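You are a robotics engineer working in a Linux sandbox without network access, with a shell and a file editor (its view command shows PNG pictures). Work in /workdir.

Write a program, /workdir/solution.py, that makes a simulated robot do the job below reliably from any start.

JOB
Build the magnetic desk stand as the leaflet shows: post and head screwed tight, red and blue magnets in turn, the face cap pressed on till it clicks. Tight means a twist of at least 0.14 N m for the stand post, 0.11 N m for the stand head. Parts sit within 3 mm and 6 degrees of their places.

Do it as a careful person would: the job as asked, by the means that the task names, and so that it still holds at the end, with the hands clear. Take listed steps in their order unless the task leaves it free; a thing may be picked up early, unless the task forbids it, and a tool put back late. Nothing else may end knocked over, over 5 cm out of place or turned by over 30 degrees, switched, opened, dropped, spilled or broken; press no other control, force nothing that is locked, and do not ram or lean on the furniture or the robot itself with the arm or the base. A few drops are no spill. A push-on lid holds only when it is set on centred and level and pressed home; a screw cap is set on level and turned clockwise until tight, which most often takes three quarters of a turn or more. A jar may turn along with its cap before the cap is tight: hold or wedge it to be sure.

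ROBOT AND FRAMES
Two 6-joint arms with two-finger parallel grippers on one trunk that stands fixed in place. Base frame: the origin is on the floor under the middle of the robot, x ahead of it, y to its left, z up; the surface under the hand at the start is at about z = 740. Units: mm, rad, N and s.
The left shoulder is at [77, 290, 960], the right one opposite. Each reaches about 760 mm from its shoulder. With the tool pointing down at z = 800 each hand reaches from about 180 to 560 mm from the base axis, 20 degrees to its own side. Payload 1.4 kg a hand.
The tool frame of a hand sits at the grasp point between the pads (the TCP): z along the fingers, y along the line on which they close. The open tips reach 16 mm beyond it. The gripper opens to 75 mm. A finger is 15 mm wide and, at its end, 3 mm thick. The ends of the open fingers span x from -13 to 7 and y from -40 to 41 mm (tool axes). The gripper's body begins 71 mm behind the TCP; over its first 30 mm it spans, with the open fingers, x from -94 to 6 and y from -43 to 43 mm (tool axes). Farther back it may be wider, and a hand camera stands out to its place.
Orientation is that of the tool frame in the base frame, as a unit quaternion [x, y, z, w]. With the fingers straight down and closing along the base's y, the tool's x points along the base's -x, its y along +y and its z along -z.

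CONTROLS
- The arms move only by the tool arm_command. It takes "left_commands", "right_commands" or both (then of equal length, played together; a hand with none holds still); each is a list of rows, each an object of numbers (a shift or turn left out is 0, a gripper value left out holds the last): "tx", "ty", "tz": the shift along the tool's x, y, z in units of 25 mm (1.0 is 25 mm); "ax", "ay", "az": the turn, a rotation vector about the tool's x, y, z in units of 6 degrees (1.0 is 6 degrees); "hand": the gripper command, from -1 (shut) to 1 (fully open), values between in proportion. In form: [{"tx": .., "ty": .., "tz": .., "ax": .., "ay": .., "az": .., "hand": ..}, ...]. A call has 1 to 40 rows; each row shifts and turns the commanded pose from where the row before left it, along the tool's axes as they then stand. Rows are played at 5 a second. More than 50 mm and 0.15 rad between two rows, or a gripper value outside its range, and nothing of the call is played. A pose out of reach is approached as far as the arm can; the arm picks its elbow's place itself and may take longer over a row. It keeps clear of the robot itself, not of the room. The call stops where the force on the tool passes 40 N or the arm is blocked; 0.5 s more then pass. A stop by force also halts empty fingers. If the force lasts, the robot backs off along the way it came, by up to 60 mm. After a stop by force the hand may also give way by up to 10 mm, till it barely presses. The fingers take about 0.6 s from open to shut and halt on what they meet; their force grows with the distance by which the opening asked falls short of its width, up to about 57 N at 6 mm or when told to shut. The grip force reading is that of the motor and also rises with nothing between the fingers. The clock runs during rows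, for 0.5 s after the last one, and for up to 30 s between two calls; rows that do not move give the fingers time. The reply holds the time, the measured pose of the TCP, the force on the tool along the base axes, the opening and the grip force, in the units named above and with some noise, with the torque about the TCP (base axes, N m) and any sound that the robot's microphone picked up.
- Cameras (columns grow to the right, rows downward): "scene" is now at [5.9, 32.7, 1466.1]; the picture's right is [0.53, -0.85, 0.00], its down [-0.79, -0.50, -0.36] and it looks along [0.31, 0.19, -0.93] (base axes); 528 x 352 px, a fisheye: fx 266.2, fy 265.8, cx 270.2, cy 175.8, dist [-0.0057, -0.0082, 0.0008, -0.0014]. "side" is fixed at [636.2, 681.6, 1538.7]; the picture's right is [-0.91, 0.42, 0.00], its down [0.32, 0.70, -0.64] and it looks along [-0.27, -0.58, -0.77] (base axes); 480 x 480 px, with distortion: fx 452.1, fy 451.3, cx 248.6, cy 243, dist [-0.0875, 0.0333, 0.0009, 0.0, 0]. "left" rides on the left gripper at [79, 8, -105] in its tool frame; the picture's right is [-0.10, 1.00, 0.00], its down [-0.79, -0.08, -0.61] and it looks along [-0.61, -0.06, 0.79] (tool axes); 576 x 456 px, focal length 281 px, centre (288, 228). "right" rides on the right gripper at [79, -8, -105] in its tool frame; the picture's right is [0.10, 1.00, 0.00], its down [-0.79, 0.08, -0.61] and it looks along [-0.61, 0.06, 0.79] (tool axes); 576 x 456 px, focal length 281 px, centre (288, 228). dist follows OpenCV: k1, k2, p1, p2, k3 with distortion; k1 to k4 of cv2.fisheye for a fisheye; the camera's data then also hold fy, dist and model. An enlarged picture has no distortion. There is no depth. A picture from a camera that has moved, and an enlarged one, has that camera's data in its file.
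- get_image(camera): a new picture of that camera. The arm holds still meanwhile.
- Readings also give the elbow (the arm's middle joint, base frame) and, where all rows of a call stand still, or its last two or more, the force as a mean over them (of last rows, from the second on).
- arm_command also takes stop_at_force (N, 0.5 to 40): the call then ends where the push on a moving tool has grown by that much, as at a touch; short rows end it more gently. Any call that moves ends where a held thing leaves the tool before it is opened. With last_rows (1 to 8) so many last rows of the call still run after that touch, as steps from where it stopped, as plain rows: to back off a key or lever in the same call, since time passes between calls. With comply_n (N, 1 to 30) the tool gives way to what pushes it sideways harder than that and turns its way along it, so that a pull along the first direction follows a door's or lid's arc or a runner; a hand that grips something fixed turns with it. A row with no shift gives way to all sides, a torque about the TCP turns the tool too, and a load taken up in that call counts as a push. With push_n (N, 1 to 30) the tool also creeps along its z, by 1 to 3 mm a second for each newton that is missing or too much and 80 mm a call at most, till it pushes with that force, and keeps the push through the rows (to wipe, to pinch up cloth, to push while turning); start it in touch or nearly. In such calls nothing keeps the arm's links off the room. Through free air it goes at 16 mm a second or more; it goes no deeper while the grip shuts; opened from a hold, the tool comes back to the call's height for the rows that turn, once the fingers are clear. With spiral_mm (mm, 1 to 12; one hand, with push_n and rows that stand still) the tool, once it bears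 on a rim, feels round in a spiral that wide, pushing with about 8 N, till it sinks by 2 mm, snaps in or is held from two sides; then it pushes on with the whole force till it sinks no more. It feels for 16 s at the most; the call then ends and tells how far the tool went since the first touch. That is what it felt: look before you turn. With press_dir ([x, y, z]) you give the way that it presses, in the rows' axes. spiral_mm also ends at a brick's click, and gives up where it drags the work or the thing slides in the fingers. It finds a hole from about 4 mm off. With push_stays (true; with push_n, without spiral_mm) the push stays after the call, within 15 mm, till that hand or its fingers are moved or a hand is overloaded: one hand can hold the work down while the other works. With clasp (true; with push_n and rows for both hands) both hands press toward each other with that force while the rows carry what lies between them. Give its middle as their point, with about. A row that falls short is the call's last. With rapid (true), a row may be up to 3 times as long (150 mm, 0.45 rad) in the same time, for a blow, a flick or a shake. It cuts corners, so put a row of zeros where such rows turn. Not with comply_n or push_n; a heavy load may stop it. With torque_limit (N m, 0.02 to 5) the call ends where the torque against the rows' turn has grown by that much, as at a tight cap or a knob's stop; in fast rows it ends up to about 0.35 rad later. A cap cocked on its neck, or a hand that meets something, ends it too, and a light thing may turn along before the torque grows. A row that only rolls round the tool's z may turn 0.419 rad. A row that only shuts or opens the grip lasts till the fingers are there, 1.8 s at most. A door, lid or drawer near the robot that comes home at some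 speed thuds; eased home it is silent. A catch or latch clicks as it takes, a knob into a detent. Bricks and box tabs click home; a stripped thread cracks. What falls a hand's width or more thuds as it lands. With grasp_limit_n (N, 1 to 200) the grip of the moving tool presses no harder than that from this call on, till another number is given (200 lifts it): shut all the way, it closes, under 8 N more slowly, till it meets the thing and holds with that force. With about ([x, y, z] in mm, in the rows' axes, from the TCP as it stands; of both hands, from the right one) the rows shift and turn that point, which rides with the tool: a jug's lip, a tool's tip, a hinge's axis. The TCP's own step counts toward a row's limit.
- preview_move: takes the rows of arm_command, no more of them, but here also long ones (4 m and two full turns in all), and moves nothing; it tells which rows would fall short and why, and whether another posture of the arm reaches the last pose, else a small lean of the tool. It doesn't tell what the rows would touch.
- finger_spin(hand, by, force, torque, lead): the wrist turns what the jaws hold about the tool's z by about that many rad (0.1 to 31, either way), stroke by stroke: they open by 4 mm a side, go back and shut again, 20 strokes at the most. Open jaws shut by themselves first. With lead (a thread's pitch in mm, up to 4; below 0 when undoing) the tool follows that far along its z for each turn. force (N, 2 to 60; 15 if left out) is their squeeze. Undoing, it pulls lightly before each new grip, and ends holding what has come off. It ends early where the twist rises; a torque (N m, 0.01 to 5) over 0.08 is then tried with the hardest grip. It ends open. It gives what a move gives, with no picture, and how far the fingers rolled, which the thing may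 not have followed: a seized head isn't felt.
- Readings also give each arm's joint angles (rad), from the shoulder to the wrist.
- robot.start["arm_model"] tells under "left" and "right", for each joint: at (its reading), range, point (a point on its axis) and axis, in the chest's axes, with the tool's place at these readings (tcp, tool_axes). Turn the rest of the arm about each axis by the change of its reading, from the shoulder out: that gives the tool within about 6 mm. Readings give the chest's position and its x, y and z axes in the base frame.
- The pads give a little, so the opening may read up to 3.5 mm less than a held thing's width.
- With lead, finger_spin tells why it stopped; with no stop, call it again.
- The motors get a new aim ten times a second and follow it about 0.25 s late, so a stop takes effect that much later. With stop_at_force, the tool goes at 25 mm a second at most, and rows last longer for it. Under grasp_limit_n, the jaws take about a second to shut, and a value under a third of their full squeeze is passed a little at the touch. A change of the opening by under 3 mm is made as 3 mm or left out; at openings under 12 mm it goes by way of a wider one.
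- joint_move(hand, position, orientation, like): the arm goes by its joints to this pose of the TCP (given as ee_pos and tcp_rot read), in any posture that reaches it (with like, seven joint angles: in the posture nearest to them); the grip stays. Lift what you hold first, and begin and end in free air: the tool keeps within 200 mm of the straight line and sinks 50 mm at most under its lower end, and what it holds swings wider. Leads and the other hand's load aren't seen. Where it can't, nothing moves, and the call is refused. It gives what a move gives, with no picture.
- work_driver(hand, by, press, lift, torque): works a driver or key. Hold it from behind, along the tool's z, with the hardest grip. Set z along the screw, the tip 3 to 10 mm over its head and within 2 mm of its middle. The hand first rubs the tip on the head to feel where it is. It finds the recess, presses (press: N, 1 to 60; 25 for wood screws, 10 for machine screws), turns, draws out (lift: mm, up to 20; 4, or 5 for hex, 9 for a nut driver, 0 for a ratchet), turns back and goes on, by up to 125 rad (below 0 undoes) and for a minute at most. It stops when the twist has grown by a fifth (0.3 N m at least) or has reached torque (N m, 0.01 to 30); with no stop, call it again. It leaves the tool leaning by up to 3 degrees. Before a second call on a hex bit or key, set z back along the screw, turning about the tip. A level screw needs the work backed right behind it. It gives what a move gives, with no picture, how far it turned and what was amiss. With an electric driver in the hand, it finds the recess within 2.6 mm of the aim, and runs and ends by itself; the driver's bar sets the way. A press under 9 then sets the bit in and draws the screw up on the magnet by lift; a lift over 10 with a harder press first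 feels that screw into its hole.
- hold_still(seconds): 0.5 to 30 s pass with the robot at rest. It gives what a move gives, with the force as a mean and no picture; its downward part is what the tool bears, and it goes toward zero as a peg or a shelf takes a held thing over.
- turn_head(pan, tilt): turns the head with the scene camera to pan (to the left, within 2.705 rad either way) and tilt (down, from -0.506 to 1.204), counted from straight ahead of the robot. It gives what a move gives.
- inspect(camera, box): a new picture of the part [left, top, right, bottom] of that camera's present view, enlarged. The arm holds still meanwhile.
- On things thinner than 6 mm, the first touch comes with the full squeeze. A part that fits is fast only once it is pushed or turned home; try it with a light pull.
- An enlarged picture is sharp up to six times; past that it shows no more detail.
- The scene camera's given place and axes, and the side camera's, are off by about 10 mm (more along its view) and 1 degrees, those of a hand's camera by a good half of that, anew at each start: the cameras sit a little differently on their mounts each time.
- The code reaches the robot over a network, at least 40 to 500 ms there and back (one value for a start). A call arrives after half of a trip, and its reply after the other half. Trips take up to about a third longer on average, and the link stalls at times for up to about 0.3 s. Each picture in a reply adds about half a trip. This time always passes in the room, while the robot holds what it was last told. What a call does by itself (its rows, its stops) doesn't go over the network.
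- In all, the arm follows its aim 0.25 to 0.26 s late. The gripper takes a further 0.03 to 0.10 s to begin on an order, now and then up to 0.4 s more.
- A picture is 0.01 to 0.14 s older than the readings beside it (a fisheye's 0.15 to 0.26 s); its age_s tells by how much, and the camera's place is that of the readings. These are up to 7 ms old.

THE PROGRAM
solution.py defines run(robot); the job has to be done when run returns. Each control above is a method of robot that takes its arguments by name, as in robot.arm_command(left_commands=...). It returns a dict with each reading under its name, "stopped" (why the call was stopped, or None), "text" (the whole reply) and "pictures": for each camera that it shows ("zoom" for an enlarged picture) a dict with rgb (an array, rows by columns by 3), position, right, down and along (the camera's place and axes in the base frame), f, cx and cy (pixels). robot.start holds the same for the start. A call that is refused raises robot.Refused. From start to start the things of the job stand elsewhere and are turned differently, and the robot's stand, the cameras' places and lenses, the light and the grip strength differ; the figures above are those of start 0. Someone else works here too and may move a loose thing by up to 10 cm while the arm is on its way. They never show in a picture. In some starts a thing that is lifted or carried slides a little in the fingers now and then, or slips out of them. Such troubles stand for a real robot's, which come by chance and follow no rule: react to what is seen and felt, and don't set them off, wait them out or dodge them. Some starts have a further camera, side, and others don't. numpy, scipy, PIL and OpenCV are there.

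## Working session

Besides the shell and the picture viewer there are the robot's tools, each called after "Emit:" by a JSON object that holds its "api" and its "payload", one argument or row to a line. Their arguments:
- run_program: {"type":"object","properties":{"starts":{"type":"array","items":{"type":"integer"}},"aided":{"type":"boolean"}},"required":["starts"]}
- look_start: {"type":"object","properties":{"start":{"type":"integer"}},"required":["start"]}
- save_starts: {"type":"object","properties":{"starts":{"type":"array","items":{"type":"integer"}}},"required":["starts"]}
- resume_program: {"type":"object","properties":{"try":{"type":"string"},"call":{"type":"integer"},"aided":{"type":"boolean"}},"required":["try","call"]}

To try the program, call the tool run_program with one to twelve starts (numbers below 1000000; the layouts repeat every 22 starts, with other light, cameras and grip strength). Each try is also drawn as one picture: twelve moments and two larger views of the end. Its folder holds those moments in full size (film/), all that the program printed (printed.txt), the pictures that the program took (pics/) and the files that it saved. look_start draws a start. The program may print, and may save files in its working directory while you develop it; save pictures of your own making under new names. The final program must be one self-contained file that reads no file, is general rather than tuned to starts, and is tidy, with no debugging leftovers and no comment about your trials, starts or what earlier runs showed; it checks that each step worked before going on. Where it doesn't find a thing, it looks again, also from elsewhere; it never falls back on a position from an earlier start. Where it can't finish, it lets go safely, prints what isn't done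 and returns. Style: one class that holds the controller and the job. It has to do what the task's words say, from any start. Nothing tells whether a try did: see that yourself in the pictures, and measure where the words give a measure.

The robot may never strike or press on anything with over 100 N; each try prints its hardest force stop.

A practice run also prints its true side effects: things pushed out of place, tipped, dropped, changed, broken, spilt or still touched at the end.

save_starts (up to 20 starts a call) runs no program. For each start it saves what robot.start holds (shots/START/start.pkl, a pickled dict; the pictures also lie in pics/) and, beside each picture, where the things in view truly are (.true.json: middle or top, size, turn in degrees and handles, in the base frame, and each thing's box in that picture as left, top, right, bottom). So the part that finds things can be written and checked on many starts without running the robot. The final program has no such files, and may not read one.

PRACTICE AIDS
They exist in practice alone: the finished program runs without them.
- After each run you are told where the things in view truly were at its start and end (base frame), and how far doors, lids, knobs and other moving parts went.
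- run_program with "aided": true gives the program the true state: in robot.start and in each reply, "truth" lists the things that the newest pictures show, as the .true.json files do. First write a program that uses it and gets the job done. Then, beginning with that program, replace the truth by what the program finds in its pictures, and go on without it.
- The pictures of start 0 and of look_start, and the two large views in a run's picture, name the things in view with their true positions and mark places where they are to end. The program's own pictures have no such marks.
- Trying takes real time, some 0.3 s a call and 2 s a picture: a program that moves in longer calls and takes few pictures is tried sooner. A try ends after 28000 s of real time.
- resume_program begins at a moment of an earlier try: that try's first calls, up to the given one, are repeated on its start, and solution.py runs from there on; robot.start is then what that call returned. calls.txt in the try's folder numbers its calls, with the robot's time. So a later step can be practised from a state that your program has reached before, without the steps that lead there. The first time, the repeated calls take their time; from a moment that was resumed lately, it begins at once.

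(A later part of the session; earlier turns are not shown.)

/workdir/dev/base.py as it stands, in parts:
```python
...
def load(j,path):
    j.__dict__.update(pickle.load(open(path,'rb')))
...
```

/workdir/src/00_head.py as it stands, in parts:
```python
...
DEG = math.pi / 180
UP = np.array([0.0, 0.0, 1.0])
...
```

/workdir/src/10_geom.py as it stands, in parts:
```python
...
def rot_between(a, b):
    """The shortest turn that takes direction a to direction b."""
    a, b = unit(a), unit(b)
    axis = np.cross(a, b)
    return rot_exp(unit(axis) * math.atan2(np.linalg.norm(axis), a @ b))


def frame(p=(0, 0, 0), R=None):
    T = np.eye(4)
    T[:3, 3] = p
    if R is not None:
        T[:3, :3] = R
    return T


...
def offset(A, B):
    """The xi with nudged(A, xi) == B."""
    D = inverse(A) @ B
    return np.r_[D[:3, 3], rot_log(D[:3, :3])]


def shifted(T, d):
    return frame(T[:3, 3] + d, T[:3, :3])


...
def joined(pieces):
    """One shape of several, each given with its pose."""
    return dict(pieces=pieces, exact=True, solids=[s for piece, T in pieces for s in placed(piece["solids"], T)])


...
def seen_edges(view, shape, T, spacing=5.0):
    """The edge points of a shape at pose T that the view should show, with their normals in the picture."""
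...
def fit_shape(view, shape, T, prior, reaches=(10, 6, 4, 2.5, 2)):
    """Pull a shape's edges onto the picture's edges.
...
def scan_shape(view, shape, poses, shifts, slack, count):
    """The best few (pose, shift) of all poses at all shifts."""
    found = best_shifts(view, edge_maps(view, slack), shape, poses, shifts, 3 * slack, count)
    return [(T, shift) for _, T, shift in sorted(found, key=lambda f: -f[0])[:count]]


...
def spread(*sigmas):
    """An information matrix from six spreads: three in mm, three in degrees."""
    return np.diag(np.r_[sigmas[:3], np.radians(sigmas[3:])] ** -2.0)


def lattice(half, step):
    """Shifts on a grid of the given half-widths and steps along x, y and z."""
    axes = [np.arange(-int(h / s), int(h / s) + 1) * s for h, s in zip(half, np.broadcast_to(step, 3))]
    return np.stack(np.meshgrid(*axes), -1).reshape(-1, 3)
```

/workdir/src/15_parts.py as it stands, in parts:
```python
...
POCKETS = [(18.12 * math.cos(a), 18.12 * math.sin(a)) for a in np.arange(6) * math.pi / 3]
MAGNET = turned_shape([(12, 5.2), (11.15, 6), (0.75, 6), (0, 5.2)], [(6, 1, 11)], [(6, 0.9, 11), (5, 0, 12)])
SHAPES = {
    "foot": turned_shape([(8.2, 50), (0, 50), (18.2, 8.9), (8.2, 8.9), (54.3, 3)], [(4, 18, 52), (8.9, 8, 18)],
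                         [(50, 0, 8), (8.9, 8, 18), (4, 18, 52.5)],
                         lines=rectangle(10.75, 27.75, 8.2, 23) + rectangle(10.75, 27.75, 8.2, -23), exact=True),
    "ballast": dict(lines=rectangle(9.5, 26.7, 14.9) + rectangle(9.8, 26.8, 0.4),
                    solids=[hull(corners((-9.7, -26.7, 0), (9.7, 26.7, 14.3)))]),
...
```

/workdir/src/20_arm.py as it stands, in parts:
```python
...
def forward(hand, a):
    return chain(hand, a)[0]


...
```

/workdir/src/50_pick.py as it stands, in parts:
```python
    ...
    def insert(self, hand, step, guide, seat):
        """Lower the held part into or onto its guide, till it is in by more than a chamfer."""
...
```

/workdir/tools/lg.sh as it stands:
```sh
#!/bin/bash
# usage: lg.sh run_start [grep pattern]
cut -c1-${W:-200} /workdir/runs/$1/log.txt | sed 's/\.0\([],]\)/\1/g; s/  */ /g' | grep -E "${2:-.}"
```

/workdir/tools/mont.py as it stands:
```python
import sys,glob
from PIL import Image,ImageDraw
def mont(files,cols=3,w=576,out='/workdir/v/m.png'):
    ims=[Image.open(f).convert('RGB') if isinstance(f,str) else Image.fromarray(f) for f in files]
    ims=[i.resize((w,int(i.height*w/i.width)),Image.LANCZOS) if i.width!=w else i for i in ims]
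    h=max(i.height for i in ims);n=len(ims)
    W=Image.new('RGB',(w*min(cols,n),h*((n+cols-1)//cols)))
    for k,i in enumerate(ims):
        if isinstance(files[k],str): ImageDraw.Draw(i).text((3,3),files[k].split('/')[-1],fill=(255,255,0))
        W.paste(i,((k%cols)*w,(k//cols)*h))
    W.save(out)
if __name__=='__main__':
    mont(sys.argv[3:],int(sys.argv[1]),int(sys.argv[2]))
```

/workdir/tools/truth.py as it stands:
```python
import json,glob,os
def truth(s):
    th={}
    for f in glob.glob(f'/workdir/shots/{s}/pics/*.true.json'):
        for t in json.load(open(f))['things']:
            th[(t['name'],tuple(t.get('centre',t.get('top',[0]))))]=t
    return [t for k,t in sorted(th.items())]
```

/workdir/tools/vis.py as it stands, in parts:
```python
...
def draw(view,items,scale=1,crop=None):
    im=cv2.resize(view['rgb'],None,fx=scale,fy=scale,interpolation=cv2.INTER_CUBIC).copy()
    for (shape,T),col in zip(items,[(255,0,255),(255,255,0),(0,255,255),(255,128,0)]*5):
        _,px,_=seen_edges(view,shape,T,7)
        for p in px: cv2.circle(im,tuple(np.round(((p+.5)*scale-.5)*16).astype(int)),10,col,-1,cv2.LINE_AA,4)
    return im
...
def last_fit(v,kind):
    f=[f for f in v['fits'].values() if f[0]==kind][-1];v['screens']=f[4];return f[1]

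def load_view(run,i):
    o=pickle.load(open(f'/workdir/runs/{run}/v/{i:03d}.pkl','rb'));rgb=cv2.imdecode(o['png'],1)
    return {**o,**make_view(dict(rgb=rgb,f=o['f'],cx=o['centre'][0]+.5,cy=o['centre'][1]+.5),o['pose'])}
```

```bash
cd /workdir && W=170 tools/lg.sh 034_start12 | grep -A200 "PICK cap" | grep -v wiggle | sed -n '1,20p;38,60p' | sed 's/ grasp.*//'; python3 tools/mont.py 3 560 runs/034_start12/v/{146,147,149,150,158,160}.jpg
```

```text
PICK cap right cost 21.46 pitch 50 lean 0 at [ 664. -297. 749.] calls 13 open 57.60
 watch v145 cap 0.76 stand 0.65 head 0.72 guide [-0. 0.05 -0.17] held [-2.03 -1.53 24.33 1.02 -1.38 0.44]
 watch v146 cap 0.77 stand 0.59 head 0.68 guide [0.03 0.03 0.73] held [ 2.39 -2.77 17.58 0.75 -1.86 -0.6 ]
 watch v147 cap 0.74 stand 0.53 head 0.51 guide [-0.05 -0. 0.12] held [ 1.32 1.87 1.69 0.7 -0.03 0.52]
 watch v148 cap 0.71 stand 0.47 head 0.43 guide [ 0.03 -0.01 -0.22] held [ 2.62 2.75 1.12 0.36 -0.24 0.4 ]
 watch v149 cap 0.73 stand 0.47 head 0.44 guide [-0. -0.03 -0.34] held [ 3.58 3.26 0.74 0.17 -0.26 0.19]
 watch v150 cap 0.71 stand 0.40 head 0.40 guide [-0.03 -0.04 0.04] held [ 5.25 4.35 -1.67 -0.06 -0.13 0.19]
TROUBLE the stand is not seen v151 cap 0.74 stand 0.37
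 release cap z -0.1 [-0.9, 0.1, 3.1]
SETDOWN right [421.56 -92.34 752. ] # 979
STOCK v153 cap(422,-91) # 988
 see v154 cap 0.83 [422.96 -88.07 751.54] tilt 0.17
 see v155 cap 0.74 [423.38 -89.09 751.82] tilt 0.27
PICK cap left cost 11.82 pitch 35 lean 0 at [422. -92. 752.] calls 8 open 57.20
 watch v156 cap 0.75 stand 0.73 head 0.85 guide [ 0.12 -0.03 -0.83] held [-6.9 0.31 24.29 -1.02 -1.21 -0.39]
 watch v157 cap 0.75 stand 0.70 head 0.82 guide [ 0.11 -0. -0.64] held [ 2.45 -0.64 18.4 -0.83 -2.64 0.32]
 watch v158 cap 0.71 stand 0.53 head 0.62 guide [ 0.01 -0.1 -0.02] held [ 1.48 -1.66 0.57 -0.42 -0.56 0.31]
 watch v159 cap 0.72 stand 0.41 head 0.42 guide [ 0.01 -0.05 0.06] held [ 3.23 -2.42 -2.28 0.31 0.13 0.23]
 watch v160 cap 0.72 stand 0.41 head 0.42 guide [ 0.02 -0.02 0.08] held [ 3.44 -2.44 -2.41 0.3 0.29 0.21]
 watch v161 cap 0.71 stand 0.39 head 0.40 guide [ 0.06 -0.01 0.14] held [ 3.82 -1.28 -2.38 0.56 0.44 0.14]
lag [0.14 1.25 0.9 0.82 0.88 0.63] [0.38 1.26 1. 0.82 0.6 0.78] kick [1. 2.37 2. 1.37 1.32 1.3 1. 3.07 2. 1.3 1.67 2.6 ]
```

View /workdir/v/m.png

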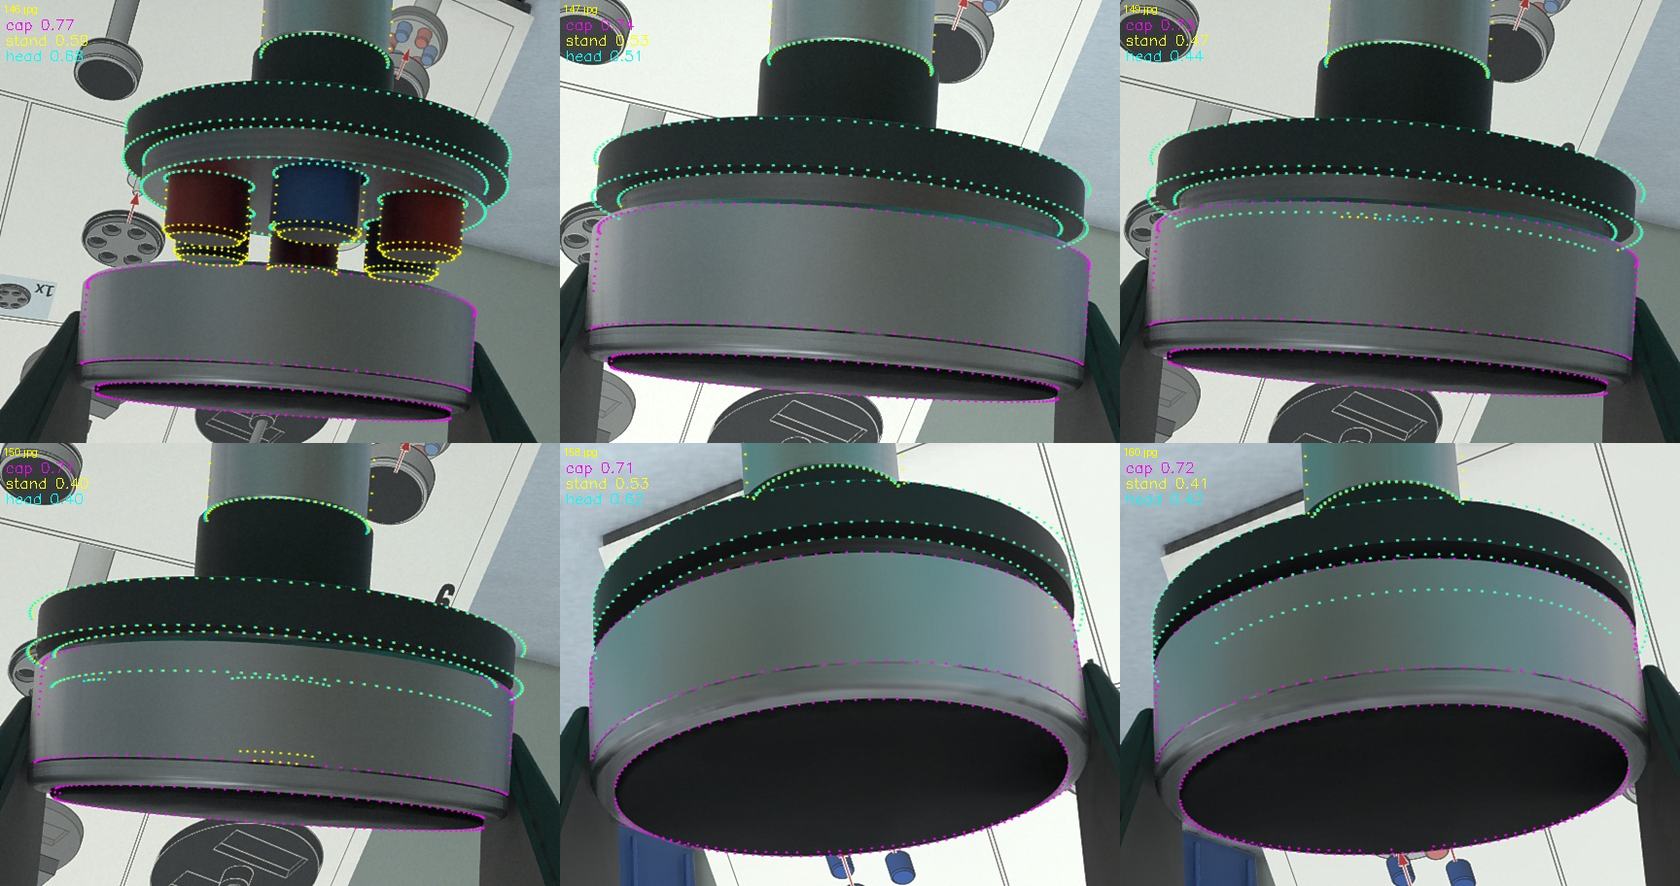

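```bash
cd /workdir && cat > /tmp/f.py <<'EOF'
import sys,pickle,re; sys.path.insert(0,'tools')
from vis import *
stand=joined([(SHAPES['head'],np.eye(4)),(SHAPES['post'],frame((0,0,-84.3)))]+[(MAGNET,frame((x,y,19))) for x,y in POCKETS])
for run,p,ns in(('034_start12',146,(147,149,150)),('034_start12',157,(158,160))):
  old=last_fit(load_view(run,p),'head')
  for n in ns:
    v=load_view(run,n);cap=last_fit(v,'cap');last_fit(v,'stand')
    doubt=7;info=spread(3.5,3.5,.8,.3,.3,3)
    to_it=old[:3,3]-v['pose'][:3,3];pixel=np.linalg.norm(to_it)/v['f'];slack=int(np.clip(doubt/pixel/20,3,7))
    shifts=lattice((doubt,doubt,0),(slack*pixel,slack*pixel,1))@rot_between(UP,-to_it).T
    print(n,'prior',offset(old,cap)[:3],len(seen_edges(v,stand,old)[0]),'px',round(pixel,2))
    for T,s in [(old,np.zeros(3))]+scan_shape(v,stand,[old],shifts,slack,4):
        f=fit_shape(v,stand,shifted(T,s),(T,info),(3*slack,2*slack,5,3.5,2.5,2))
        print('   ',s,offset(f[0],cap)[:3],round(f[2],2),len(seen_edges(v,stand,f[0])[0]))
    for h in(20,22,24):
        T=frame(cap[:3,3]-h*UP,old[:3,:3]);f=fit_shape(v,stand,T,(T,spread(1,1,1,.3,.3,3)),(9,6,5,3.5,2.5,2))
        print('  under',h,offset(f[0],cap)[:3],round(f[2],2),len(seen_edges(v,stand,f[0])[0]))
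EOF
python3 /tmp/f.py
```

```text
147 prior [ 1.19  0.82 22.23] 290 px 0.12
    [0. 0. 0.] [ 0.87  0.12 22.41] 0.19 293
    [-0.34 -0.19 -1.29] [ 0.27 -1.06 23.  ] 0.52 296
    [ 0.3  -1.01 -1.13] [ 0.65 -1.07 23.02] 0.51 296
    [-0.99  0.63 -1.46] [ 0.35 -0.83 23.07] 0.53 296
    [-1.77  1.73 -1.41] [-2.09  0.22 23.28] 0.23 328
  under 20 [-0.19  0.06 19.88] 0.25 273
  under 22 [-0.22  0.01 22.38] 0.17 297
  under 24 [ 1.07  0.79 23.71] 0.36 319
149 prior [-0.49  1.12 20.75] 279 px 0.13
    [0. 0. 0.] [-0.73 -0.13 20.41] 0.2 279
    [ 0.31 -1.63 -2.38] [-1.15 -3.11 22.12] 0.48 331
    [ 0.97 -2.46 -2.21] [-0.52 -3.01 22.18] 0.43 329
    [-0.35 -0.79 -2.55] [-1.19 -2.92 22.16] 0.46 330
    [ 1.63 -3.3  -2.05] [-0.29 -2.88 22.25] 0.45 326
  under 20 [ 0.11  0.33 19.89] 0.21 267
  under 22 [-0.24  0.1  22.2 ] 0.16 292
  under 24 [ 0.86  0.87 23.89] 0.28 328
150 prior [-2.15 -0.7  18.64] 226 px 0.13
    [0. 0. 0.] [-1.32 -1.21 19.07] 0.23 228
    [ 0.86 -2.15 -2.01] [-2.03 -4.63 19.91] 0.44 343
    [ 0.2  -1.31 -2.18] [-2.14 -4.33 19.94] 0.41 336
    [ 1.52 -2.98 -1.85] [-1.28 -4.31 20.06] 0.44 325
    [-0.46 -0.48 -2.34] [-2.87 -4.68 19.84] 0.36 354
  under 20 [ 0.16 -0.08 19.98] 0.25 265
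  under 22 [ 0.31 -0.16 21.48] 0.39 285
  under 24 [ 0.13 -0.01 24.02] 0.17 344
158 prior [ 0.59  0.32 22.19] 238 px 0.13
    [0. 0. 0.] [-0.07  0.42 21.84] 0.21 240
    [-0.4   0.2  -0.75] [-1.65  0.47 22.12] 0.34 247
    [ 0.23  1.05 -0.45] [-1.88  0.85 21.77] 0.53 248
    [-1.02 -0.66 -1.05] [-1.63  0.05 21.92] 0.53 247
    [-0.72  0.75 -1.65] [-0.79  0.63 22.58] 0.48 246
  under 20 [ 0.19  0.08 19.44] 0.24 209
  under 22 [-0.17  0.39 22.6 ] 0.59 242
  under 24 [-0.05  0.24 23.02] 0.52 246
160 prior [-0.34  0.18 19.31] 205 px 0.13
    [0. 0. 0.] [-0.66 -0.08 18.52] 0.42 211
    [-0.62  0.12 -1.05] [-3.2   0.12 19.43] 0.31 269
    [-0.16  1.24 -1.2 ] [-3.35  0.56 19.18] 0.42 272
    [-1.25 -0.74 -1.35] [-3.13 -0.32 19.2 ] 0.42 265
    [-0.94  0.66 -1.95] [-2.31  0.32 19.87] 0.47 242
  under 20 [-1.06  0.03 20.24] 0.5 235
  under 22 [-0.25 -0.01 21.02] 0.53 239
  under 24 [-0.45  0.07 23.45] 0.14 243
```

```bash
cd /workdir && cat > /tmp/f.py <<'EOF'
import sys,pickle,re; sys.path.insert(0,'tools')
from vis import *
stand=joined([(SHAPES['head'],np.eye(4)),(SHAPES['post'],frame((0,0,-84.3)))]+[(MAGNET,frame((x,y,19))) for x,y in POCKETS])
ims=[]
for run,p,ns in(('034_start12',146,(147,149,150)),('034_start12',157,(158,160))):
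  old=last_fit(load_view(run,p),'head')
  for n in ns:
    v=load_view(run,n);cap=last_fit(v,'cap');last_fit(v,'stand')
    print(n);F=[]
    for h in(20,22,24):
        T=frame(cap[:3,3]-h*UP,old[:3,:3]);f=fit_shape(v,stand,T,(T,spread(1,1,1,.3,.3,3)),(20,14,9,9,6,6,5,5,3.5,2.5,2));F.append(f)
        print('  under',h,offset(f[0],cap)[:3],offset(T,f[0])[3:]/DEG,round(f[2],2),len(seen_edges(v,stand,f[0])[0]))
    ims.append(draw(v,[(stand,max(F,key=lambda f:f[2])[0]),]))
mont(ims[1:4],3,600)
EOF
python3 /tmp/f.py
```

```text
147
  under 20 [-0.17  0.09 19.89] [-0.  -0.1 -0. ] 0.25 273
  under 22 [ 0.4  -0.79 23.1 ] [ 0.12 -0.01  0.06] 0.52 296
  under 24 [ 0.67 -0.32 23.28] [ 0.24 -0.01 -0.12] 0.54 297
149
  under 20 [ 0.62 -0.12 19.93] [-0.05 -0.07 -0.  ] 0.28 268
  under 22 [ 0.11 -0.9  22.96] [ 0.32 -0.1   0.13] 0.5 294
  under 24 [ 0.24 -0.69 23.04] [ 0.36 -0.1   0.06] 0.51 295
150
  under 20 [-0.49 -2.03 20.79] [ 0.3  -0.14  0.05] 0.43 285
  under 22 [-0.13 -1.23 21.11] [ 0.36 -0.19 -0.01] 0.49 285
  under 24 [ 0.3  -0.84 23.91] [ 0.08  0.04 -0.02] 0.15 346
158
  under 20 [-0.66  0.49 20.57] [ 0.   -0.01 -0.  ] 0.33 234
  under 22 [-0.7   0.52 22.6 ] [ 0.06 -0.44 -0.53] 0.56 245
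  under 24 [ 0.04  0.46 23.07] [ 0.04 -0.51 -0.64] 0.61 245
160
  under 20 [-0.99  0.08 20.63] [ 0.01 -0.41 -0.24] 0.51 241
  under 22 [-0.26  0.   21.06] [-0.   -0.49  0.14] 0.54 240
  under 24 [-0.43  0.15 23.03] [-0.01  0.01  0.  ] 0.17 242
```

View /workdir/v/m.png

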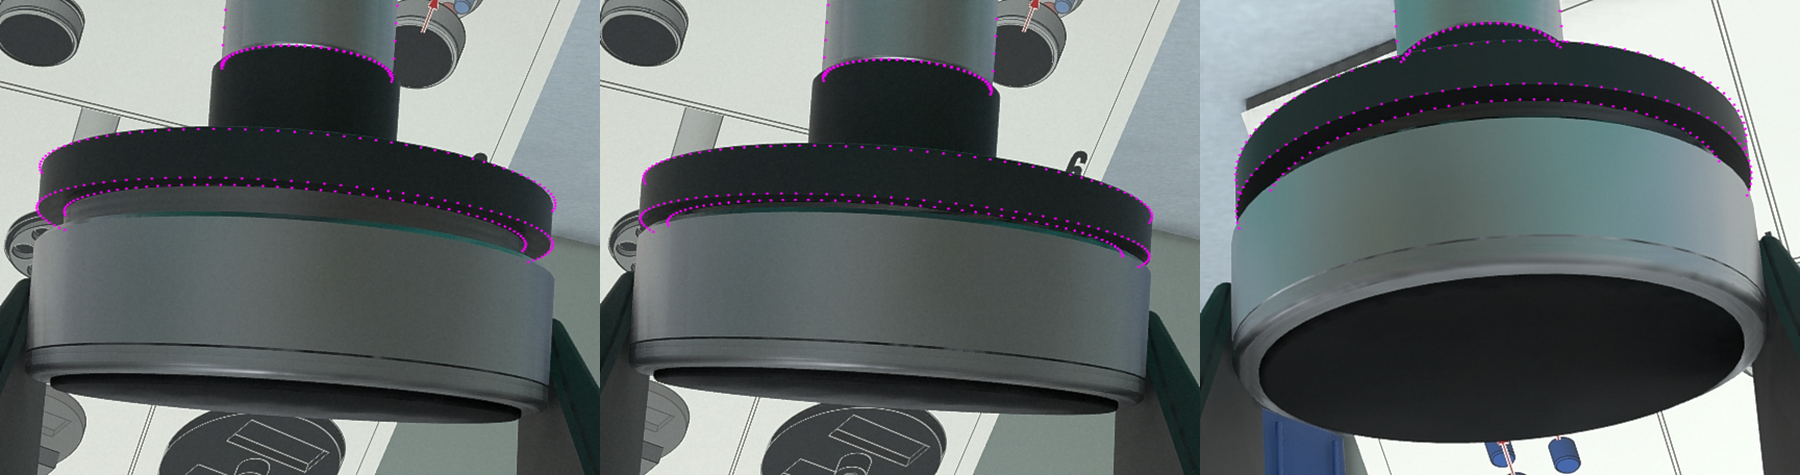

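```bash
cd /workdir && W=200 tools/lg.sh 034_start10 | grep -B4 -A4 "stand is not seen\|did not get there" | sed 's/ grasp.*//'; W=200 tools/lg.sh 034_start10 "SITS" | sed 's/.*\(SITS [A-Za-z]* [a-z]*\).*\] foot/\1/'; echo;  W=200 tools/lg.sh 034_start0 "SITS" | sed 's/.*\(SITS [A-Za-z]* [a-z]*\).*\] foot/\1/' | head -8; echo; W=170 tools/lg.sh 034_start6 | tail -48 | head -30
```

```text
 stroke 100 p11 5 9 8 5 2 8 7 10 6 /12 F [-1.2, -1.3, 10.7] e [-2.3 0.8 -0.3 0.8 0.7 0.5] left 0.9 [([354, 104, 895], 55, 1)] [([352, 104, 781], -164, 1)] # 983
 stroke 100 p11 3 9 5 6 8 7 7 8 8 /12 F [-2, 0.2, 12.1] e [-2.6 1.5 0.2 0.8 0.7 0.4] left 0.6 [([352, 110, 895], -44, 2)] [([349, 109, 781], -173, 2)] # 1000
 stroke 100 p11 9 4 9 2 5 6 8 5 10 /13 F [-2.4, 0.1, 11.5] e [-2.8 1.8 0.5 0.9 0.7 0.7] left -0.1 [([349, 116, 895], -144, 2)] [([345, 116, 782], 177, 2)] # 1018
 stroke 60 p11 13 12 10 12 14 /13 F [-0.5, 1.3, 5.6] e [-6.1 17.8 -1.1 4.5 1.7 1.9] left -0.3 [([340, 138, 895], 158, 1)] [([339, 140, 781], 131, 1)] # 1032
TROUBLE the stand is not seen v152 stand 0.13
STOCK v154 cap(409,-226) red(469,18) red(294,-226) red(222,-37) blue(491,-220) blue(234,-225) blue(202,8) # 1046
strokes 15.00 left [ 10. 18.62 -81.38]
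strokes 6.50 right [ 25. 107.19 12.19]
 stroke 24 p11 11 19 /12 F [0.9, -0.7, 7.5] e [-0.7 2.3 -2.1 1.1 0. 1. ] left -1.3 [([340, 147, 894], 136, 0)] [([340, 147, 780], 117, 0)] # 1059
--
 see v196 cap 0.75 [ 414.25 -228.77 751.92] tilt 0.17
 see v197 cap 0.71 [ 413.54 -226.57 751.87] tilt 0.19
PICK cap right cost 5.73 pitch 25 lean 0 at [ 409. -227. 752.] calls 7 open 57.60
 !call 1291 arm_command stopped in row 15 (right hand): the held thing left the tool; the commanded pose is now the measured one ['heard: thud', 'stopped in row 15 (right hand): the held thing left t
TROUBLE the arm did not get there: stopped in row 15 (right hand): the held thing left the tool; the commanded pose is now the measured one v197 cap 0.71
STOCK v199 cap(339,-241) # 1300
 see v200 cap 0.73 [ 343.04 -239.88 751.98] tilt 0.05
 see v201 cap 0.69 [ 343.34 -242.13 752.05] tilt 0.16
PICK cap right cost 8.53 pitch 25 lean 0 at [ 339. -242. 752.] calls 10 open 57.60
SITS True ballast [380.72 38.29] -0.84 [([380, 50, 780], -90, 0)]
SITS True ballast [379.62 39.38] -0.69 [([380, 50, 780], -90, 0)]
SITS True cover [377.76 41.38] -0.38 [([379, 50, 780], -90, 0)]
SITS True ring [378.66 38.98] -5.34 [([378, 50, 780], -90, 0)]
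SITS True post [378.14 38.28] -6.04 [([377, 50, 780], -90, 0)]
SITS True head [374.86 54.64] -14.05 [([374, 66, 780], -106, 0)]
SITS True red [341.38 135.4 ] -12.56 [([339, 147, 780], 117, 0)]
SITS True red [340.06 135.79] -12.43 [([339, 147, 780], 117, 0)]
SITS True red [341.67 134.97] -12.58 [([340, 147, 780], 117, 0)]
SITS True blue [340.97 134.37] -12.63 [([340, 147, 780], 117, 0)]
SITS True blue [340.21 135.16] -12.45 [([340, 146, 780], 117, 0)]
SITS True blue [337.73 140.64] -12.74 [([340, 146, 780], 117, 0)]
SITS True cap [339.32 140.45] -12.79 [([340, 147, 780], 117, 0)]

SITS True ballast [498.76 65.04] -0.50 [([479, 50, 780], -90, 0)]
SITS True ballast [498.38 65.2 ] -0.52 [([479, 50, 780], -90, 0)]
SITS True cover [497.06 61.36] -0.96 [([479, 50, 780], -90, 0)]
SITS True ring [496.67 61.28] -1.11 [([478, 50, 780], -90, 0)]
SITS True post [498.22 63.98] -0.72 [([478, 50, 780], -90, 0)]
SITS True head [485.83 71.75] 1.14 [([465, 58, 780], -108, 0)]
SITS True red [440.63 58.98] -0.50 [([422, 47, 780], -171, 0)]
SITS True red [441.57 62.38] -0.36 [([422, 47, 780], -171, 0)]

 see v123 red 0.73 red 0.33 [ 437.34 -181.33 752.13] tilt 0.04
 see v124 red 0.67 [ 437.24 -180.4 752. ] tilt 0.07
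PICK blue left cost 46.56 pitch 35 lean 0 at [ 436. -179. 752.] calls 10 open 10.70 grasp [ 7.9 -0. 21.57] # 813
 watch v125 red 0.78 stand 0.80 head 0.85 guide [-0.09 0.02 0.27] held [-0.42 2.83 23.43 -0.3 -0.81 -0.05] grasp [ 6.68 -0.02 21.13]
 watch v126 red 0.75 stand 0.79 head 0.81 guide [-0.14 0.02 0.83] held [ 1.73 -0.13 15.55 -0.7 -0.71 -0.2 ] grasp [ 6.71 -0.03 21.07]
 watch v127 red 0.71 stand 0.71 head 0.76 guide [-0.03 -0.01 -0.19] held [-0.8 0.24 1.63 -0.23 0.76 -0.31] grasp [ 6.69 -0.04 21.05]
 release blue z 148.8 [-3.5, 1.5, 1.3]
SITS True blue v128 stand 0.69 head 0.81 red 0.76 [ 0.41 0.23 0.27 0.04 0.08 -0. ] foot [579.58 80.95] 0.81 [([580, 96, 780], -98, 0)]
BUILT 9 blue # 829
TROUBLE the blue cannot be taken v128 stand 0.69 head 0.81 red 0.76
STOCK v130 cap(707,-203)t13 blue(671,-105) blue(382,25)t90 # 840
 see v131 red 0.80 [ 671.97 -107.45 751.56] tilt 0.15
 see v132 red 0.80 [ 672.05 -106.94 751.76] tilt 0.18
PICK blue right cost 23.85 pitch 50 lean 0 at [ 672. -105. 752.] calls 13 open 10.70 grasp [ 9.61 0. 20.64] # 856
 release blue z -2.4 [-1.3, -1.1, 1.9]
SETDOWN right [415.74 146.7 752. ] # 863
 see v133 red 0.73 red 0.73 [408.88 148.52 751.87] tilt 0.02
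 see v134 red 0.67 [409.35 148.64 751.95] tilt 0.02
PICK blue left cost 35.95 pitch 30 lean 0 at [415. 148. 752.] calls 10 open 10.70 grasp [ 7.16 -0. 22.07] # 878
 watch v135 red 0.85 stand 0.76 head 0.85 guide [ 0.02 -0.01 -0.31] held [-0.43 5.3 28.68 -0.99 -1.93 0.58] grasp [ 6.78 -0.05 21.92]
 watch v136 red 0.70 stand 0.75 head 0.81 guide [-0.05 -0.02 0.28] held [ 0.62 -0.94 12.95 -1.18 -0.97 -0.08] grasp [ 6.83 -0.08 21.87]
 watch v137 red 0.73 stand 0.70 head 0.75 guide [ 0.06 -0.02 -0.83] held [-0.23 0. 0.72 -0.65 -0.43 0.03] grasp [ 6.78 -0.08 21.85]
 release blue z 147.6 [-2, 0.5, 1.6]
SITS True blue v138 stand 0.71 head 0.80 red 0.70 [-0.01 -0.05 0.5 -0.08 0.17 -0.01] foot [579. 80.3] 0.86 [([580, 96, 780], -98, 0)]
BUILT 10 blue # 894
TROUBLE the blue cannot be taken v138 stand 0.71 head 0.80 red 0.70
STOCK v140 cap(707,-203)t13 blue(373,30)t90 # 905
 see v141 red 0.74 [ 15.84 43.7 747.53] tilt 90.00
TROUBLE the blue cannot be taken v141 red 0.74
STOCK v143 cap(707,-203)t13 blue(382,25)t89 # 919
```

```bash
cd /workdir && tail -22 runs/034_start6/log.txt | cut -c1-120 | head -16; W=200 tools/lg.sh 034_start10 "^ stroke" | sed 's/#.*//; s/[(,)]//g' | sed -n '1,4p;12,45p'; python3 tools/mont.py 4 420 runs/034_start6/v/{141,146,150,153}.jpg
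```

```text
STOCK v140 cap(707,-203)t13 blue(373,30)t90 # 905
 see v141 red 0.74 [ 15.84  43.7  747.53] tilt 90.00
TROUBLE the blue cannot be taken v141 red 0.74
STOCK v143 cap(707,-203)t13 blue(382,25)t89 # 919
TROUBLE the blue cannot be taken v143 other 0.96 stand 0.83 foot 0.80 cap 0.76 red 0.67
STOCK v145 cap(707,-203)t13 blue(373,30)t90 # 925
 see v146 red 0.79 [-316.03   45.48  747.63] tilt 90.00
TROUBLE the blue cannot be taken v146 red 0.79
STOCK v148 cap(707,-203)t13 blue(373,30)t90 # 939
 see v149 red 0.77 [249.41  39.19 747.52] tilt 90.00
TROUBLE the blue is not where it was v150 red 0.31 red 0.16
STOCK v152 cap(707,-203)t13 blue(373,30)t90 # 957
 see v153 red 0.75 [-3746.99   149.22   747.43] tilt 90.00
TROUBLE the blue cannot be taken v153 red 0.75
STOCK v155 cap(707,-203)t13 blue(373,30)t90 # 971
 see v156 red 0.75 [279.52  36.92 747.59] tilt 90.00
 stroke 100 p11 4 /12 F [-1 -1.6 11.6] e [-3.5 -1.7 -3.8 0.1 0.6 0.4] left 4.9 [[378 51 850] 155 0] [[377 51 780] -91 0] 
 stroke 100 p11 5 /12 F [0 -2.2 11] e [-2.8 -1.9 -3.6 0.1 0.7 0.1] left 4.5 [[377 52 849] 55 0] [[377 52 780] -92 0] 
 stroke 100 p11 11 /12 F [-0.8 -1.2 11.3] e [-3.1 -0.5 -3.7 0.7 0.7 0.2] left 4.1 [[377 53 849] -44 0] [[377 53 780] -92 0] 
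 stroke 100 p11 8 /12 F [-0.6 -2.3 10.3] e [-2.7 -1.3 -3.9 0.3 0.7 0.2] left 3.8 [[378 54 849] -144 0] [[377 54 780] -93 0] 
 stroke 100 p11 6 /12 F [-0.1 -1.3 10] e [-2.5 -2.4 -4.3 0.2 0.8 0.3] left 1.0 [[376 59 846] 138 0] [[376 59 780] -98 0] 
 stroke 100 p11 5 7 6 5 6 4 7 5 5 /12 F [1 -2.3 9.9] e [-2.4 -1.4 -4.1 0.3 0.8 0.3] left 0.7 [[376 61 846] 38 0] [[376 61 780] -99 0] 
 stroke 100 p11 7 2 7 5 5 9 10 6 8 /12 F [-0.6 -0.7 10.7] e [-3.5 -1.7 -4.2 0.5 0.9 0. ] left 0.4 [[376 62 845] -62 0] [[376 62 780] -101 0] 
 stroke 60 p11 8 6 5 18 26 26 /12 F [0.3 -1.8 8.5] e [-3.4 -0.5 -4.2 0.6 1.3 1.9] left 0.2 [[374 66 845] -124 0] [[374 66 780] -106 0] 
 stroke 6 p22 34 34 /29 F [1.6 -2 19.7] e [-4.5 -1.4 -5.2 0.5 1.3 1.8] left 0.1 [[374 66 845] -126 0] [[374 66 780] -106 0] 
 stroke 100 p11 5 /12 F [-2.3 -0.4 10.1] e [-2.8 0.3 -3.1 0.6 0.5 0.6] left 4.8 [[375 71 899] 171 1] [[372 71 781] -113 1] 
 stroke 100 p11 2 /12 F [-1.3 -0.3 9.9] e [-1.7 -0. -2.2 0.7 0.5 0.3] left 4.7 [[374 75 899] 72 1] [[371 75 781] -118 1] 
 stroke 100 p11 9 /12 F [-1.7 -1.4 11.4] e [-1. 0.5 -1.9 0.7 0.5 0.5] left 4.3 [[372 78 899] -28 2] [[369 77 781] -122 2] 
 stroke 100 p11 7 /12 F [0.4 -1.7 10.7] e [-2.2 -1.3 -1.5 0.5 0.5 0.5] left 4.0 [[369 79 898] -128 1] [[368 79 780] -125 1] 
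 stroke 100 p11 6 /12 F [-2.8 -0.2 9.7] e [-2.6 -0.7 -1. 0.5 0.6 0.3] left 3.6 [[368 81 898] 133 1] [[366 81 781] -128 1] 
 stroke 100 p11 2 /12 F [-2.9 -1.1 12] e [-2.7 -1. -0.6 0.4 0.5 0.5] left 3.2 [[367 83 897] 33 1] [[365 83 781] -131 1] 
 stroke 100 p11 7 /12 F [-2.7 -0.4 12.3] e [-1.3 -0.3 0.1 0.5 0.3 0.3] left 2.8 [[366 86 897] -66 1] [[364 86 781] -135 1] 
 stroke 100 p11 11 /12 F [-1.9 -1.6 11.5] e [-2.1 -2.3 0.3 0.1 0.4 0.4] left 2.5 [[364 89 897] -166 1] [[362 88 781] -139 1] 
 stroke 100 p11 6 /12 F [-2.3 0.3 11.4] e [-2.5 -0.8 0.1 0.4 0.4 0.2] left 2.1 [[363 91 896] 94 1] [[361 91 781] -143 1] 
 stroke 100 p11 7 /12 F [-1.4 -0.5 10.5] e [-2.2 -1.6 0.6 0.1 0.5 0.4] left 1.8 [[361 94 896] -6 1] [[359 93 781] -147 1] 
 stroke 100 p11 8 /12 F [-1 -0.9 11.2] e [-1.4 -0.8 -0. 0.3 0.4 0.5] left 1.4 [[360 97 896] -106 2] [[357 97 781] -153 1] 
 stroke 100 p11 7 /12 F [-1.6 -1 10.3] e [-1.9 -1.2 -0.9 0.2 0.5 0.4] left 1.1 [[358 100 896] 155 2] [[355 100 781] -157 2] 
 stroke 100 p11 5 9 8 5 2 8 7 10 6 /12 F [-1.2 -1.3 10.7] e [-2.3 0.8 -0.3 0.8 0.7 0.5] left 0.9 [[354 104 895] 55 1] [[352 104 781] -164 1] 
 stroke 100 p11 3 9 5 6 8 7 7 8 8 /12 F [-2 0.2 12.1] e [-2.6 1.5 0.2 0.8 0.7 0.4] left 0.6 [[352 110 895] -44 2] [[349 109 781] -173 2] 
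 stroke 100 p11 9 4 9 2 5 6 8 5 10 /13 F [-2.4 0.1 11.5] e [-2.8 1.8 0.5 0.9 0.7 0.7] left -0.1 [[349 116 895] -144 2] [[345 116 782] 177 2] 
 stroke 60 p11 13 12 10 12 14 /13 F [-0.5 1.3 5.6] e [-6.1 17.8 -1.1 4.5 1.7 1.9] left -0.3 [[340 138 895] 158 1] [[339 140 781] 131 1] 
 stroke 24 p11 11 19 /12 F [0.9 -0.7 7.5] e [-0.7 2.3 -2.1 1.1 0. 1. ] left -1.3 [[340 147 894] 136 0] [[340 147 780] 117 0] 
 stroke 12 p22 22 21 25 28 /26 F [-0.1 -1.1 19] e [-3.5 0.2 -4.1 0.4 1.1 2. ] left -0.5 [[339 147 894] 126 0] [[339 147 780] 117 0] 
```

View /workdir/v/m.png

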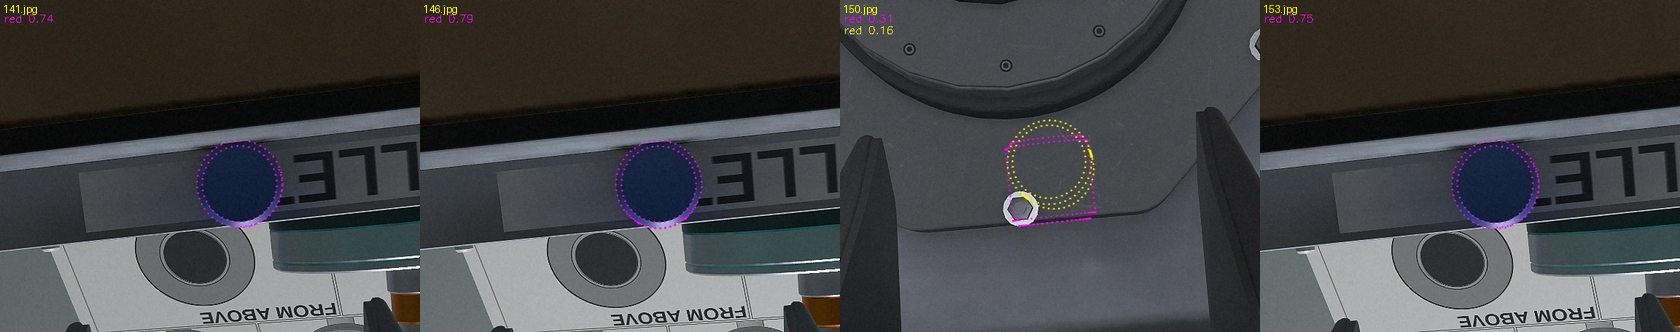

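```bash
cd /workdir && cat > /tmp/f.py <<'EOF'
import sys,pickle,re; sys.path.insert(0,'tools')
from vis import *
for run in sys.argv[1:]:
  W=pickle.load(open('runs/%s/wr.pkl'%run,'rb'))
  last={k:max(i for i,w in enumerate(W) if w[5]==k) for k in('post','head')}
  for k in last:
    idx=[i for i in range(last[k],last[k]+70) if W[i][3][2]>8][1:4]
    print(run,k)
    for i in idx:
        for j in ((i-2,i-1,i,i+1,i+2) if i==idx[1] and k=='head' else (i,)):
            h,aim,a,f,m,_=W[j];print('  ',j,(a/DEG).round(1),((aim-a)/DEG).round(1),f,m,forward(h,a)[:3,3].round(1))
EOF
python3 /tmp/f.py 034_start10 034_start0 034_start12; W=200 tools/lg.sh 034_start12 "^ stroke" | sed 's/#.*//; s/[(,)]//g' | tail -8;  W=200 tools/lg.sh 034_start0 "^ stroke" | sed 's/#.*//; s/[(,)]//g' | tail -9
```

```text
034_start10 post
   537 [-42.   30.1  91.4  47.7  -6.1  48.8] [-0.   2.1  1.8  1.8 -1.5  0.9] [0.0, -2.2, 11.0] [0.25, -0.37, 0.05] [374.8  37.3 867.4]
   543 [-42.   30.1  91.6  48.   -5.7  48.8] [ 0.   1.9  2.   1.3 -1.9  1. ] [-0.8, -1.2, 11.3] [0.15, -0.37, 0.11] [373.9  39.7 867. ]
   549 [-41.8  30.   91.8  47.6  -6.   48.9] [-0.   2.   1.8  1.7 -1.7  1. ] [-0.6, -2.3, 10.3] [0.2, -0.4, 0.08] [374.6  39.5 866.6]
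034_start10 head
   691 [-39.8  23.9  89.9  55.8  -5.6  49.4] [-0.1  2.4  1.6  1.5 -1.9  0.9] [-1.3, -0.3, 9.9] [-0.01, -0.49, 0.02] [371.3  62.8 913.8]
   696 [-37.   23.8  89.8  56.7   9.8 -46.8] [ 0.4 -0.3 -0.2 -0.9 -0.1  0. ] [-1.4, 0.2, -0.5] [-0.01, 0.0, 0.0] [366.5  64.5 913.6]
   697 [-37.   23.8  89.8  56.6   9.7 -46.8] [ 0.4 -0.3 -0.2  0.1  0.1 -0. ] [-0.8, 0.0, -1.4] [0.06, 0.03, -0.01] [366.7  64.  913.7]
   698 [-39.4  23.2  90.9  55.5  -5.6  49.5] [-0.2  2.3  1.7  1.4 -2.   1.1] [-1.7, -1.4, 11.4] [0.08, -0.52, 0.09] [370.4  66.8 913.6]
   699 [-39.5  23.   90.8  55.6  -5.4  49.7] [-0.2 -0.1 -0.1 -0.1 -0.2 -0.2] [-0.8, -0.1, 2.8] [0.02, -0.22, 0.0] [371.1  66.8 915.5]
   700 [-39.5  23.   90.7  55.7  -5.4  49.7] [-0.1 -0.3 -0.2 -0.1  0.   0. ] [-0.5, -0.7, 0.1] [0.01, -0.05, 0.01] [370.8  66.6 915.7]
   705 [-39.6  22.4  91.9  55.1  -5.8  49.4] [ 0.   2.3  1.8  1.5 -1.8  1.3] [0.4, -1.7, 10.7] [0.06, -0.46, 0.07] [367.1  67.3 913.6]
034_start0 post
   250 [-33.9  52.5  53.4  64.3  -4.9  44.7] [ 0.1  3.   1.5  1.9 -2.6  0.9] [1.4, -1.1, 11.4] [0.3, -0.27, 0.06] [477.4  39.  867. ]
   256 [-33.8  52.5  54.   63.9  -4.8  44.6] [ 0.   2.6  1.8  1.7 -2.7  1. ] [2.0, -2.9, 10.4] [0.28, -0.45, 0.06] [477.   40.8 864.7]
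   262 [-33.9  51.8  54.6  63.6  -5.2  44.7] [ 0.   3.   2.   1.7 -2.3  0.9] [0.1, -1.2, 12.6] [0.26, -0.2, 0.05] [475.9  39.  867.6]
034_start0 head
   421 [-32.8  42.3  60.9  63.8  -7.9  45.1] [ 0.2  4.9  0.8  2.3 -2.5  0.8] [-4.0, 0.6, 11.2] [0.42, -0.32, 0.05] [463.   50.  913.7]
   425 [-33.   43.1  59.   66.4  13.5 -52.8] [-0.3 -0.2 -0.1 -0.6  1.   0.3] [0.2, -0.1, -0.3] [-0.03, 0.05, -0.01] [461.3  45.3 915.9]
   426 [-33.   43.1  59.   66.3  13.4 -52.9] [-0.3 -0.2 -0.2  0.1  0.1  0.1] [0.9, 0.0, -0.1] [0.0, -0.03, -0.04] [461.3  44.9 916. ]
   427 [-33.1  42.4  61.   63.8  -8.3  44.9] [ 0.3  4.4  1.5  1.9 -2.   0.7] [-4.0, 1.2, 9.4] [0.22, -0.49, 0.06] [460.7  47.  912.8]
   428 [-33.   42.1  60.8  63.9  -8.1  45.1] [ 0.1 -0.  -0.  -0.1 -0.2 -0.2] [-1.6, -0.6, 4.1] [0.07, -0.26, 0.01] [462.3  48.  915.7]
   429 [-32.9  42.1  60.8  63.9  -8.1  45.1] [ 0.1 -0.3 -0.2 -0.  -0.  -0. ] [-0.6, 0.4, -0.7] [0.0, -0.04, -0.03] [462.3  48.2 915.8]
   433 [-33.3  41.8  62.1  63.1  -8.1  44.2] [ 0.2  4.6  1.2  2.2 -2.2  1.1] [-3.3, 1.3, 10.3] [0.33, -0.24, 0.1] [458.4  46.2 912.4]
034_start12 post
   258 [ 36.7  54.2  54.   48.7 -23.3  49.8] [0.3 5.7 0.8 4.5 2.9 2. ] [-3.1, -1.6, 11.5] [-0.46, 0.23, 0.03] [524.7   3.1 862.6]
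   267 [ 36.7  54.8  53.1  49.4 -23.2  49.9] [0.3 5.3 1.4 3.9 2.8 1.9] [-2.8, -2.3, 11.3] [-0.25, 0.02, 0.07] [524.8   3.2 861.4]
   272 [ 36.8  54.9  52.9  49.4 -23.5  49.9] [0.2 5.4 1.4 3.9 3.1 1.8] [-3.2, -2.9, 10.7] [-0.32, -0.09, 0.06] [525.3   3.4 862.2]
034_start12 head
   413 [ 37.3  49.3  54.7  47.1 -25.   43.2] [0.3 5.6 1.1 5.6 3.  2.6] [-2.1, -2.2, 11.3] [-0.51, 0.27, 0.05] [531.1   4.4 907.7]
   418 [ 25.5  48.5  56.1  45.1  30.4 -37.9] [-0.5 -0.3 -0.2  0.   0.8  0.1] [1.0, 0.3, 0.1] [-0.03, -0.03, -0.04] [536.1  -5.5 914.2]
   419 [ 25.5  48.5  56.1  45.2  30.6 -37.8] [-0.5 -0.3 -0.2 -0.1 -0.2 -0. ] [-0.8, -0.3, 0.3] [0.0, -0.2, -0.01] [535.6  -5.3 914.2]
   420 [ 37.4  49.5  54.7  46.8 -25.2  42.8] [0.1 5.5 1.  5.8 3.2 3. ] [-2.7, -1.0, 11.2] [-0.57, 0.11, 0.04] [531.4   4.9 906.2]
   421 [ 37.3  49.5  53.9  47.2 -25.7  42.9] [ 0.2 -0.3  0.6 -0.4  0.4 -0.1] [2.5, 3.2, 2.8] [-0.24, 0.07, -0.04] [533.4   4.4 910.3]
   422 [ 37.4  49.5  54.2  47.1 -25.7  42.9] [ 0.2 -0.2 -0.5  0.1  0.  -0. ] [2.6, 2.3, 0.9] [0.0, 0.01, 0.02] [533.    4.1 909.2]
   425 [ 37.5  49.7  54.5  46.6 -25.4  43.3] [0.1 5.7 0.7 6.2 3.4 2.5] [-2.7, -1.6, 10.0] [-0.51, -0.14, 0.08] [532.4   6.6 906.3]
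 stroke 84 p11 7 /13 F [-2 -1.9 11.2] e [-3.1 0.6 -2.6 -0.1 0.7 1.3] left 1.9 [[537 8 895] -83 0] [[537 8 780] -107 0] 
 stroke 84 p11 6 /13 F [-2.8 -1.5 11.1] e [-3. 1.9 -3.5 -0.1 0.9 0.9] left 1.6 [[537 9 895] -168 0] [[537 9 780] -109 0] 
 stroke 84 p11 6 /13 F [-3.4 -1.9 11.8] e [-2.4 1.1 -1.7 -0.2 0.9 1.1] left 1.2 [[537 9 895] 107 0] [[537 9 780] -109 0] 
 stroke 84 p11 13 /12 F [-2.2 -1.9 11.8] e [-2.2 0.5 -0.7 -0.3 0.6 1. ] left 1.0 [[537 9 894] 23 0] [[538 9 780] -109 0] 
 stroke 36 p22 5 4 5 5 4 2 7 7 10 7 6 8 /27 F [-1.1 -0.7 22.3] e [-6.4 -0.2 -9.9 -0.9 2.1 0.9] left 0.6 [[538 9 894] -13 0] [[538 9 780] -109 0] 
 stroke 84 p11 8 4 7 9 5 6 8 7 /13 F [-2.9 -1.7 10.8] e [-1.6 0.8 -2.5 -0.1 0.8 0.7] left 0.5 [[538 9 894] -97 0] [[538 9 780] -110 0] 
 stroke 60 p11 6 3 6 13 23 23 /13 F [-3.8 -1.3 11.5] e [-2.4 2.5 -2.4 -0.5 0.6 1.5] left 0.3 [[539 12 894] -156 0] [[539 12 780] -114 0] 
 stroke 21 p22 22 25 23 22 20 26 35 /27 F [-2.1 -1.1 21.6] e [ -6. 0.7 -10.9 -1. 2. 1.8] left 0.2 [[539 12 894] -176 0] [[539 12 780] -114 0] 
 stroke 100 p11 6 /12 F [-3 1.5 8.8] e [-2.9 -1. -1.2 -0.3 1.4 0.5] left 1.9 [[450 53 896] 69 0] [[450 53 780] -131 0] 
 stroke 100 p11 9 /12 F [-2.4 0.8 10.8] e [-3.5 -2.3 -0.6 -0.7 1.1 0.7] left 1.7 [[448 52 896] -30 0] [[448 52 780] -134 0] 
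 stroke 100 p11 1 5 9 8 7 5 12 8 1 /12 F [-3.9 1.3 8.5] e [-6.1 -0.2 -5.1 0.1 1.5 0.3] left 0.7 [[443 52 895] -131 0] [[443 52 780] -141 0] 
 stroke 100 p11 4 9 6 7 9 6 5 5 2 /12 F [-2.7 0.6 9.8] e [-6.5 -2. -2.2 -0.4 1.5 0.2] left 0.9 [[437 51 895] 129 1] [[437 50 780] -150 0] 
 stroke 100 p11 2 6 11 6 6 4 2 6 5 /12 F [-3.6 0.9 10.2] e [-7.1 -0.5 -3.6 -0.1 1.7 0.5] left 0.7 [[431 52 895] 30 1] [[430 51 781] -161 1] 
 stroke 100 p11 7 /12 F [-2.6 0.7 11.1] e [-4.8 -1.1 -1.6 -0.5 1.3 0.6] left 1.1 [[426 52 895] -70 1] [[425 49 781] -167 1] 
 stroke 100 p11 4 4 4 5 3 7 6 4 7 /12 F [0 2.1 11.3] e [-4.1 -2.8 -0.8 -2. 1.9 1.2] left 0.0 [[424 48 894] -169 0] [[424 48 780] -168 0] 
 stroke 96 p11 7 4 6 6 5 0 14 16 /12 F [0.5 0.3 12.9] e [-3. -2. -1.4 -0.8 1. 1.6] left -0.3 [[423 48 894] 96 0] [[423 48 780] -170 0] 
 stroke 15 p22 17 22 23 24 27 /26 F [2.5 -0.5 18.8] e [-4.6 -1.7 -3.9 -1.4 1.6 2. ] left -0.4 [[422 47 894] 83 0] [[422 47 780] -171 0] 
```

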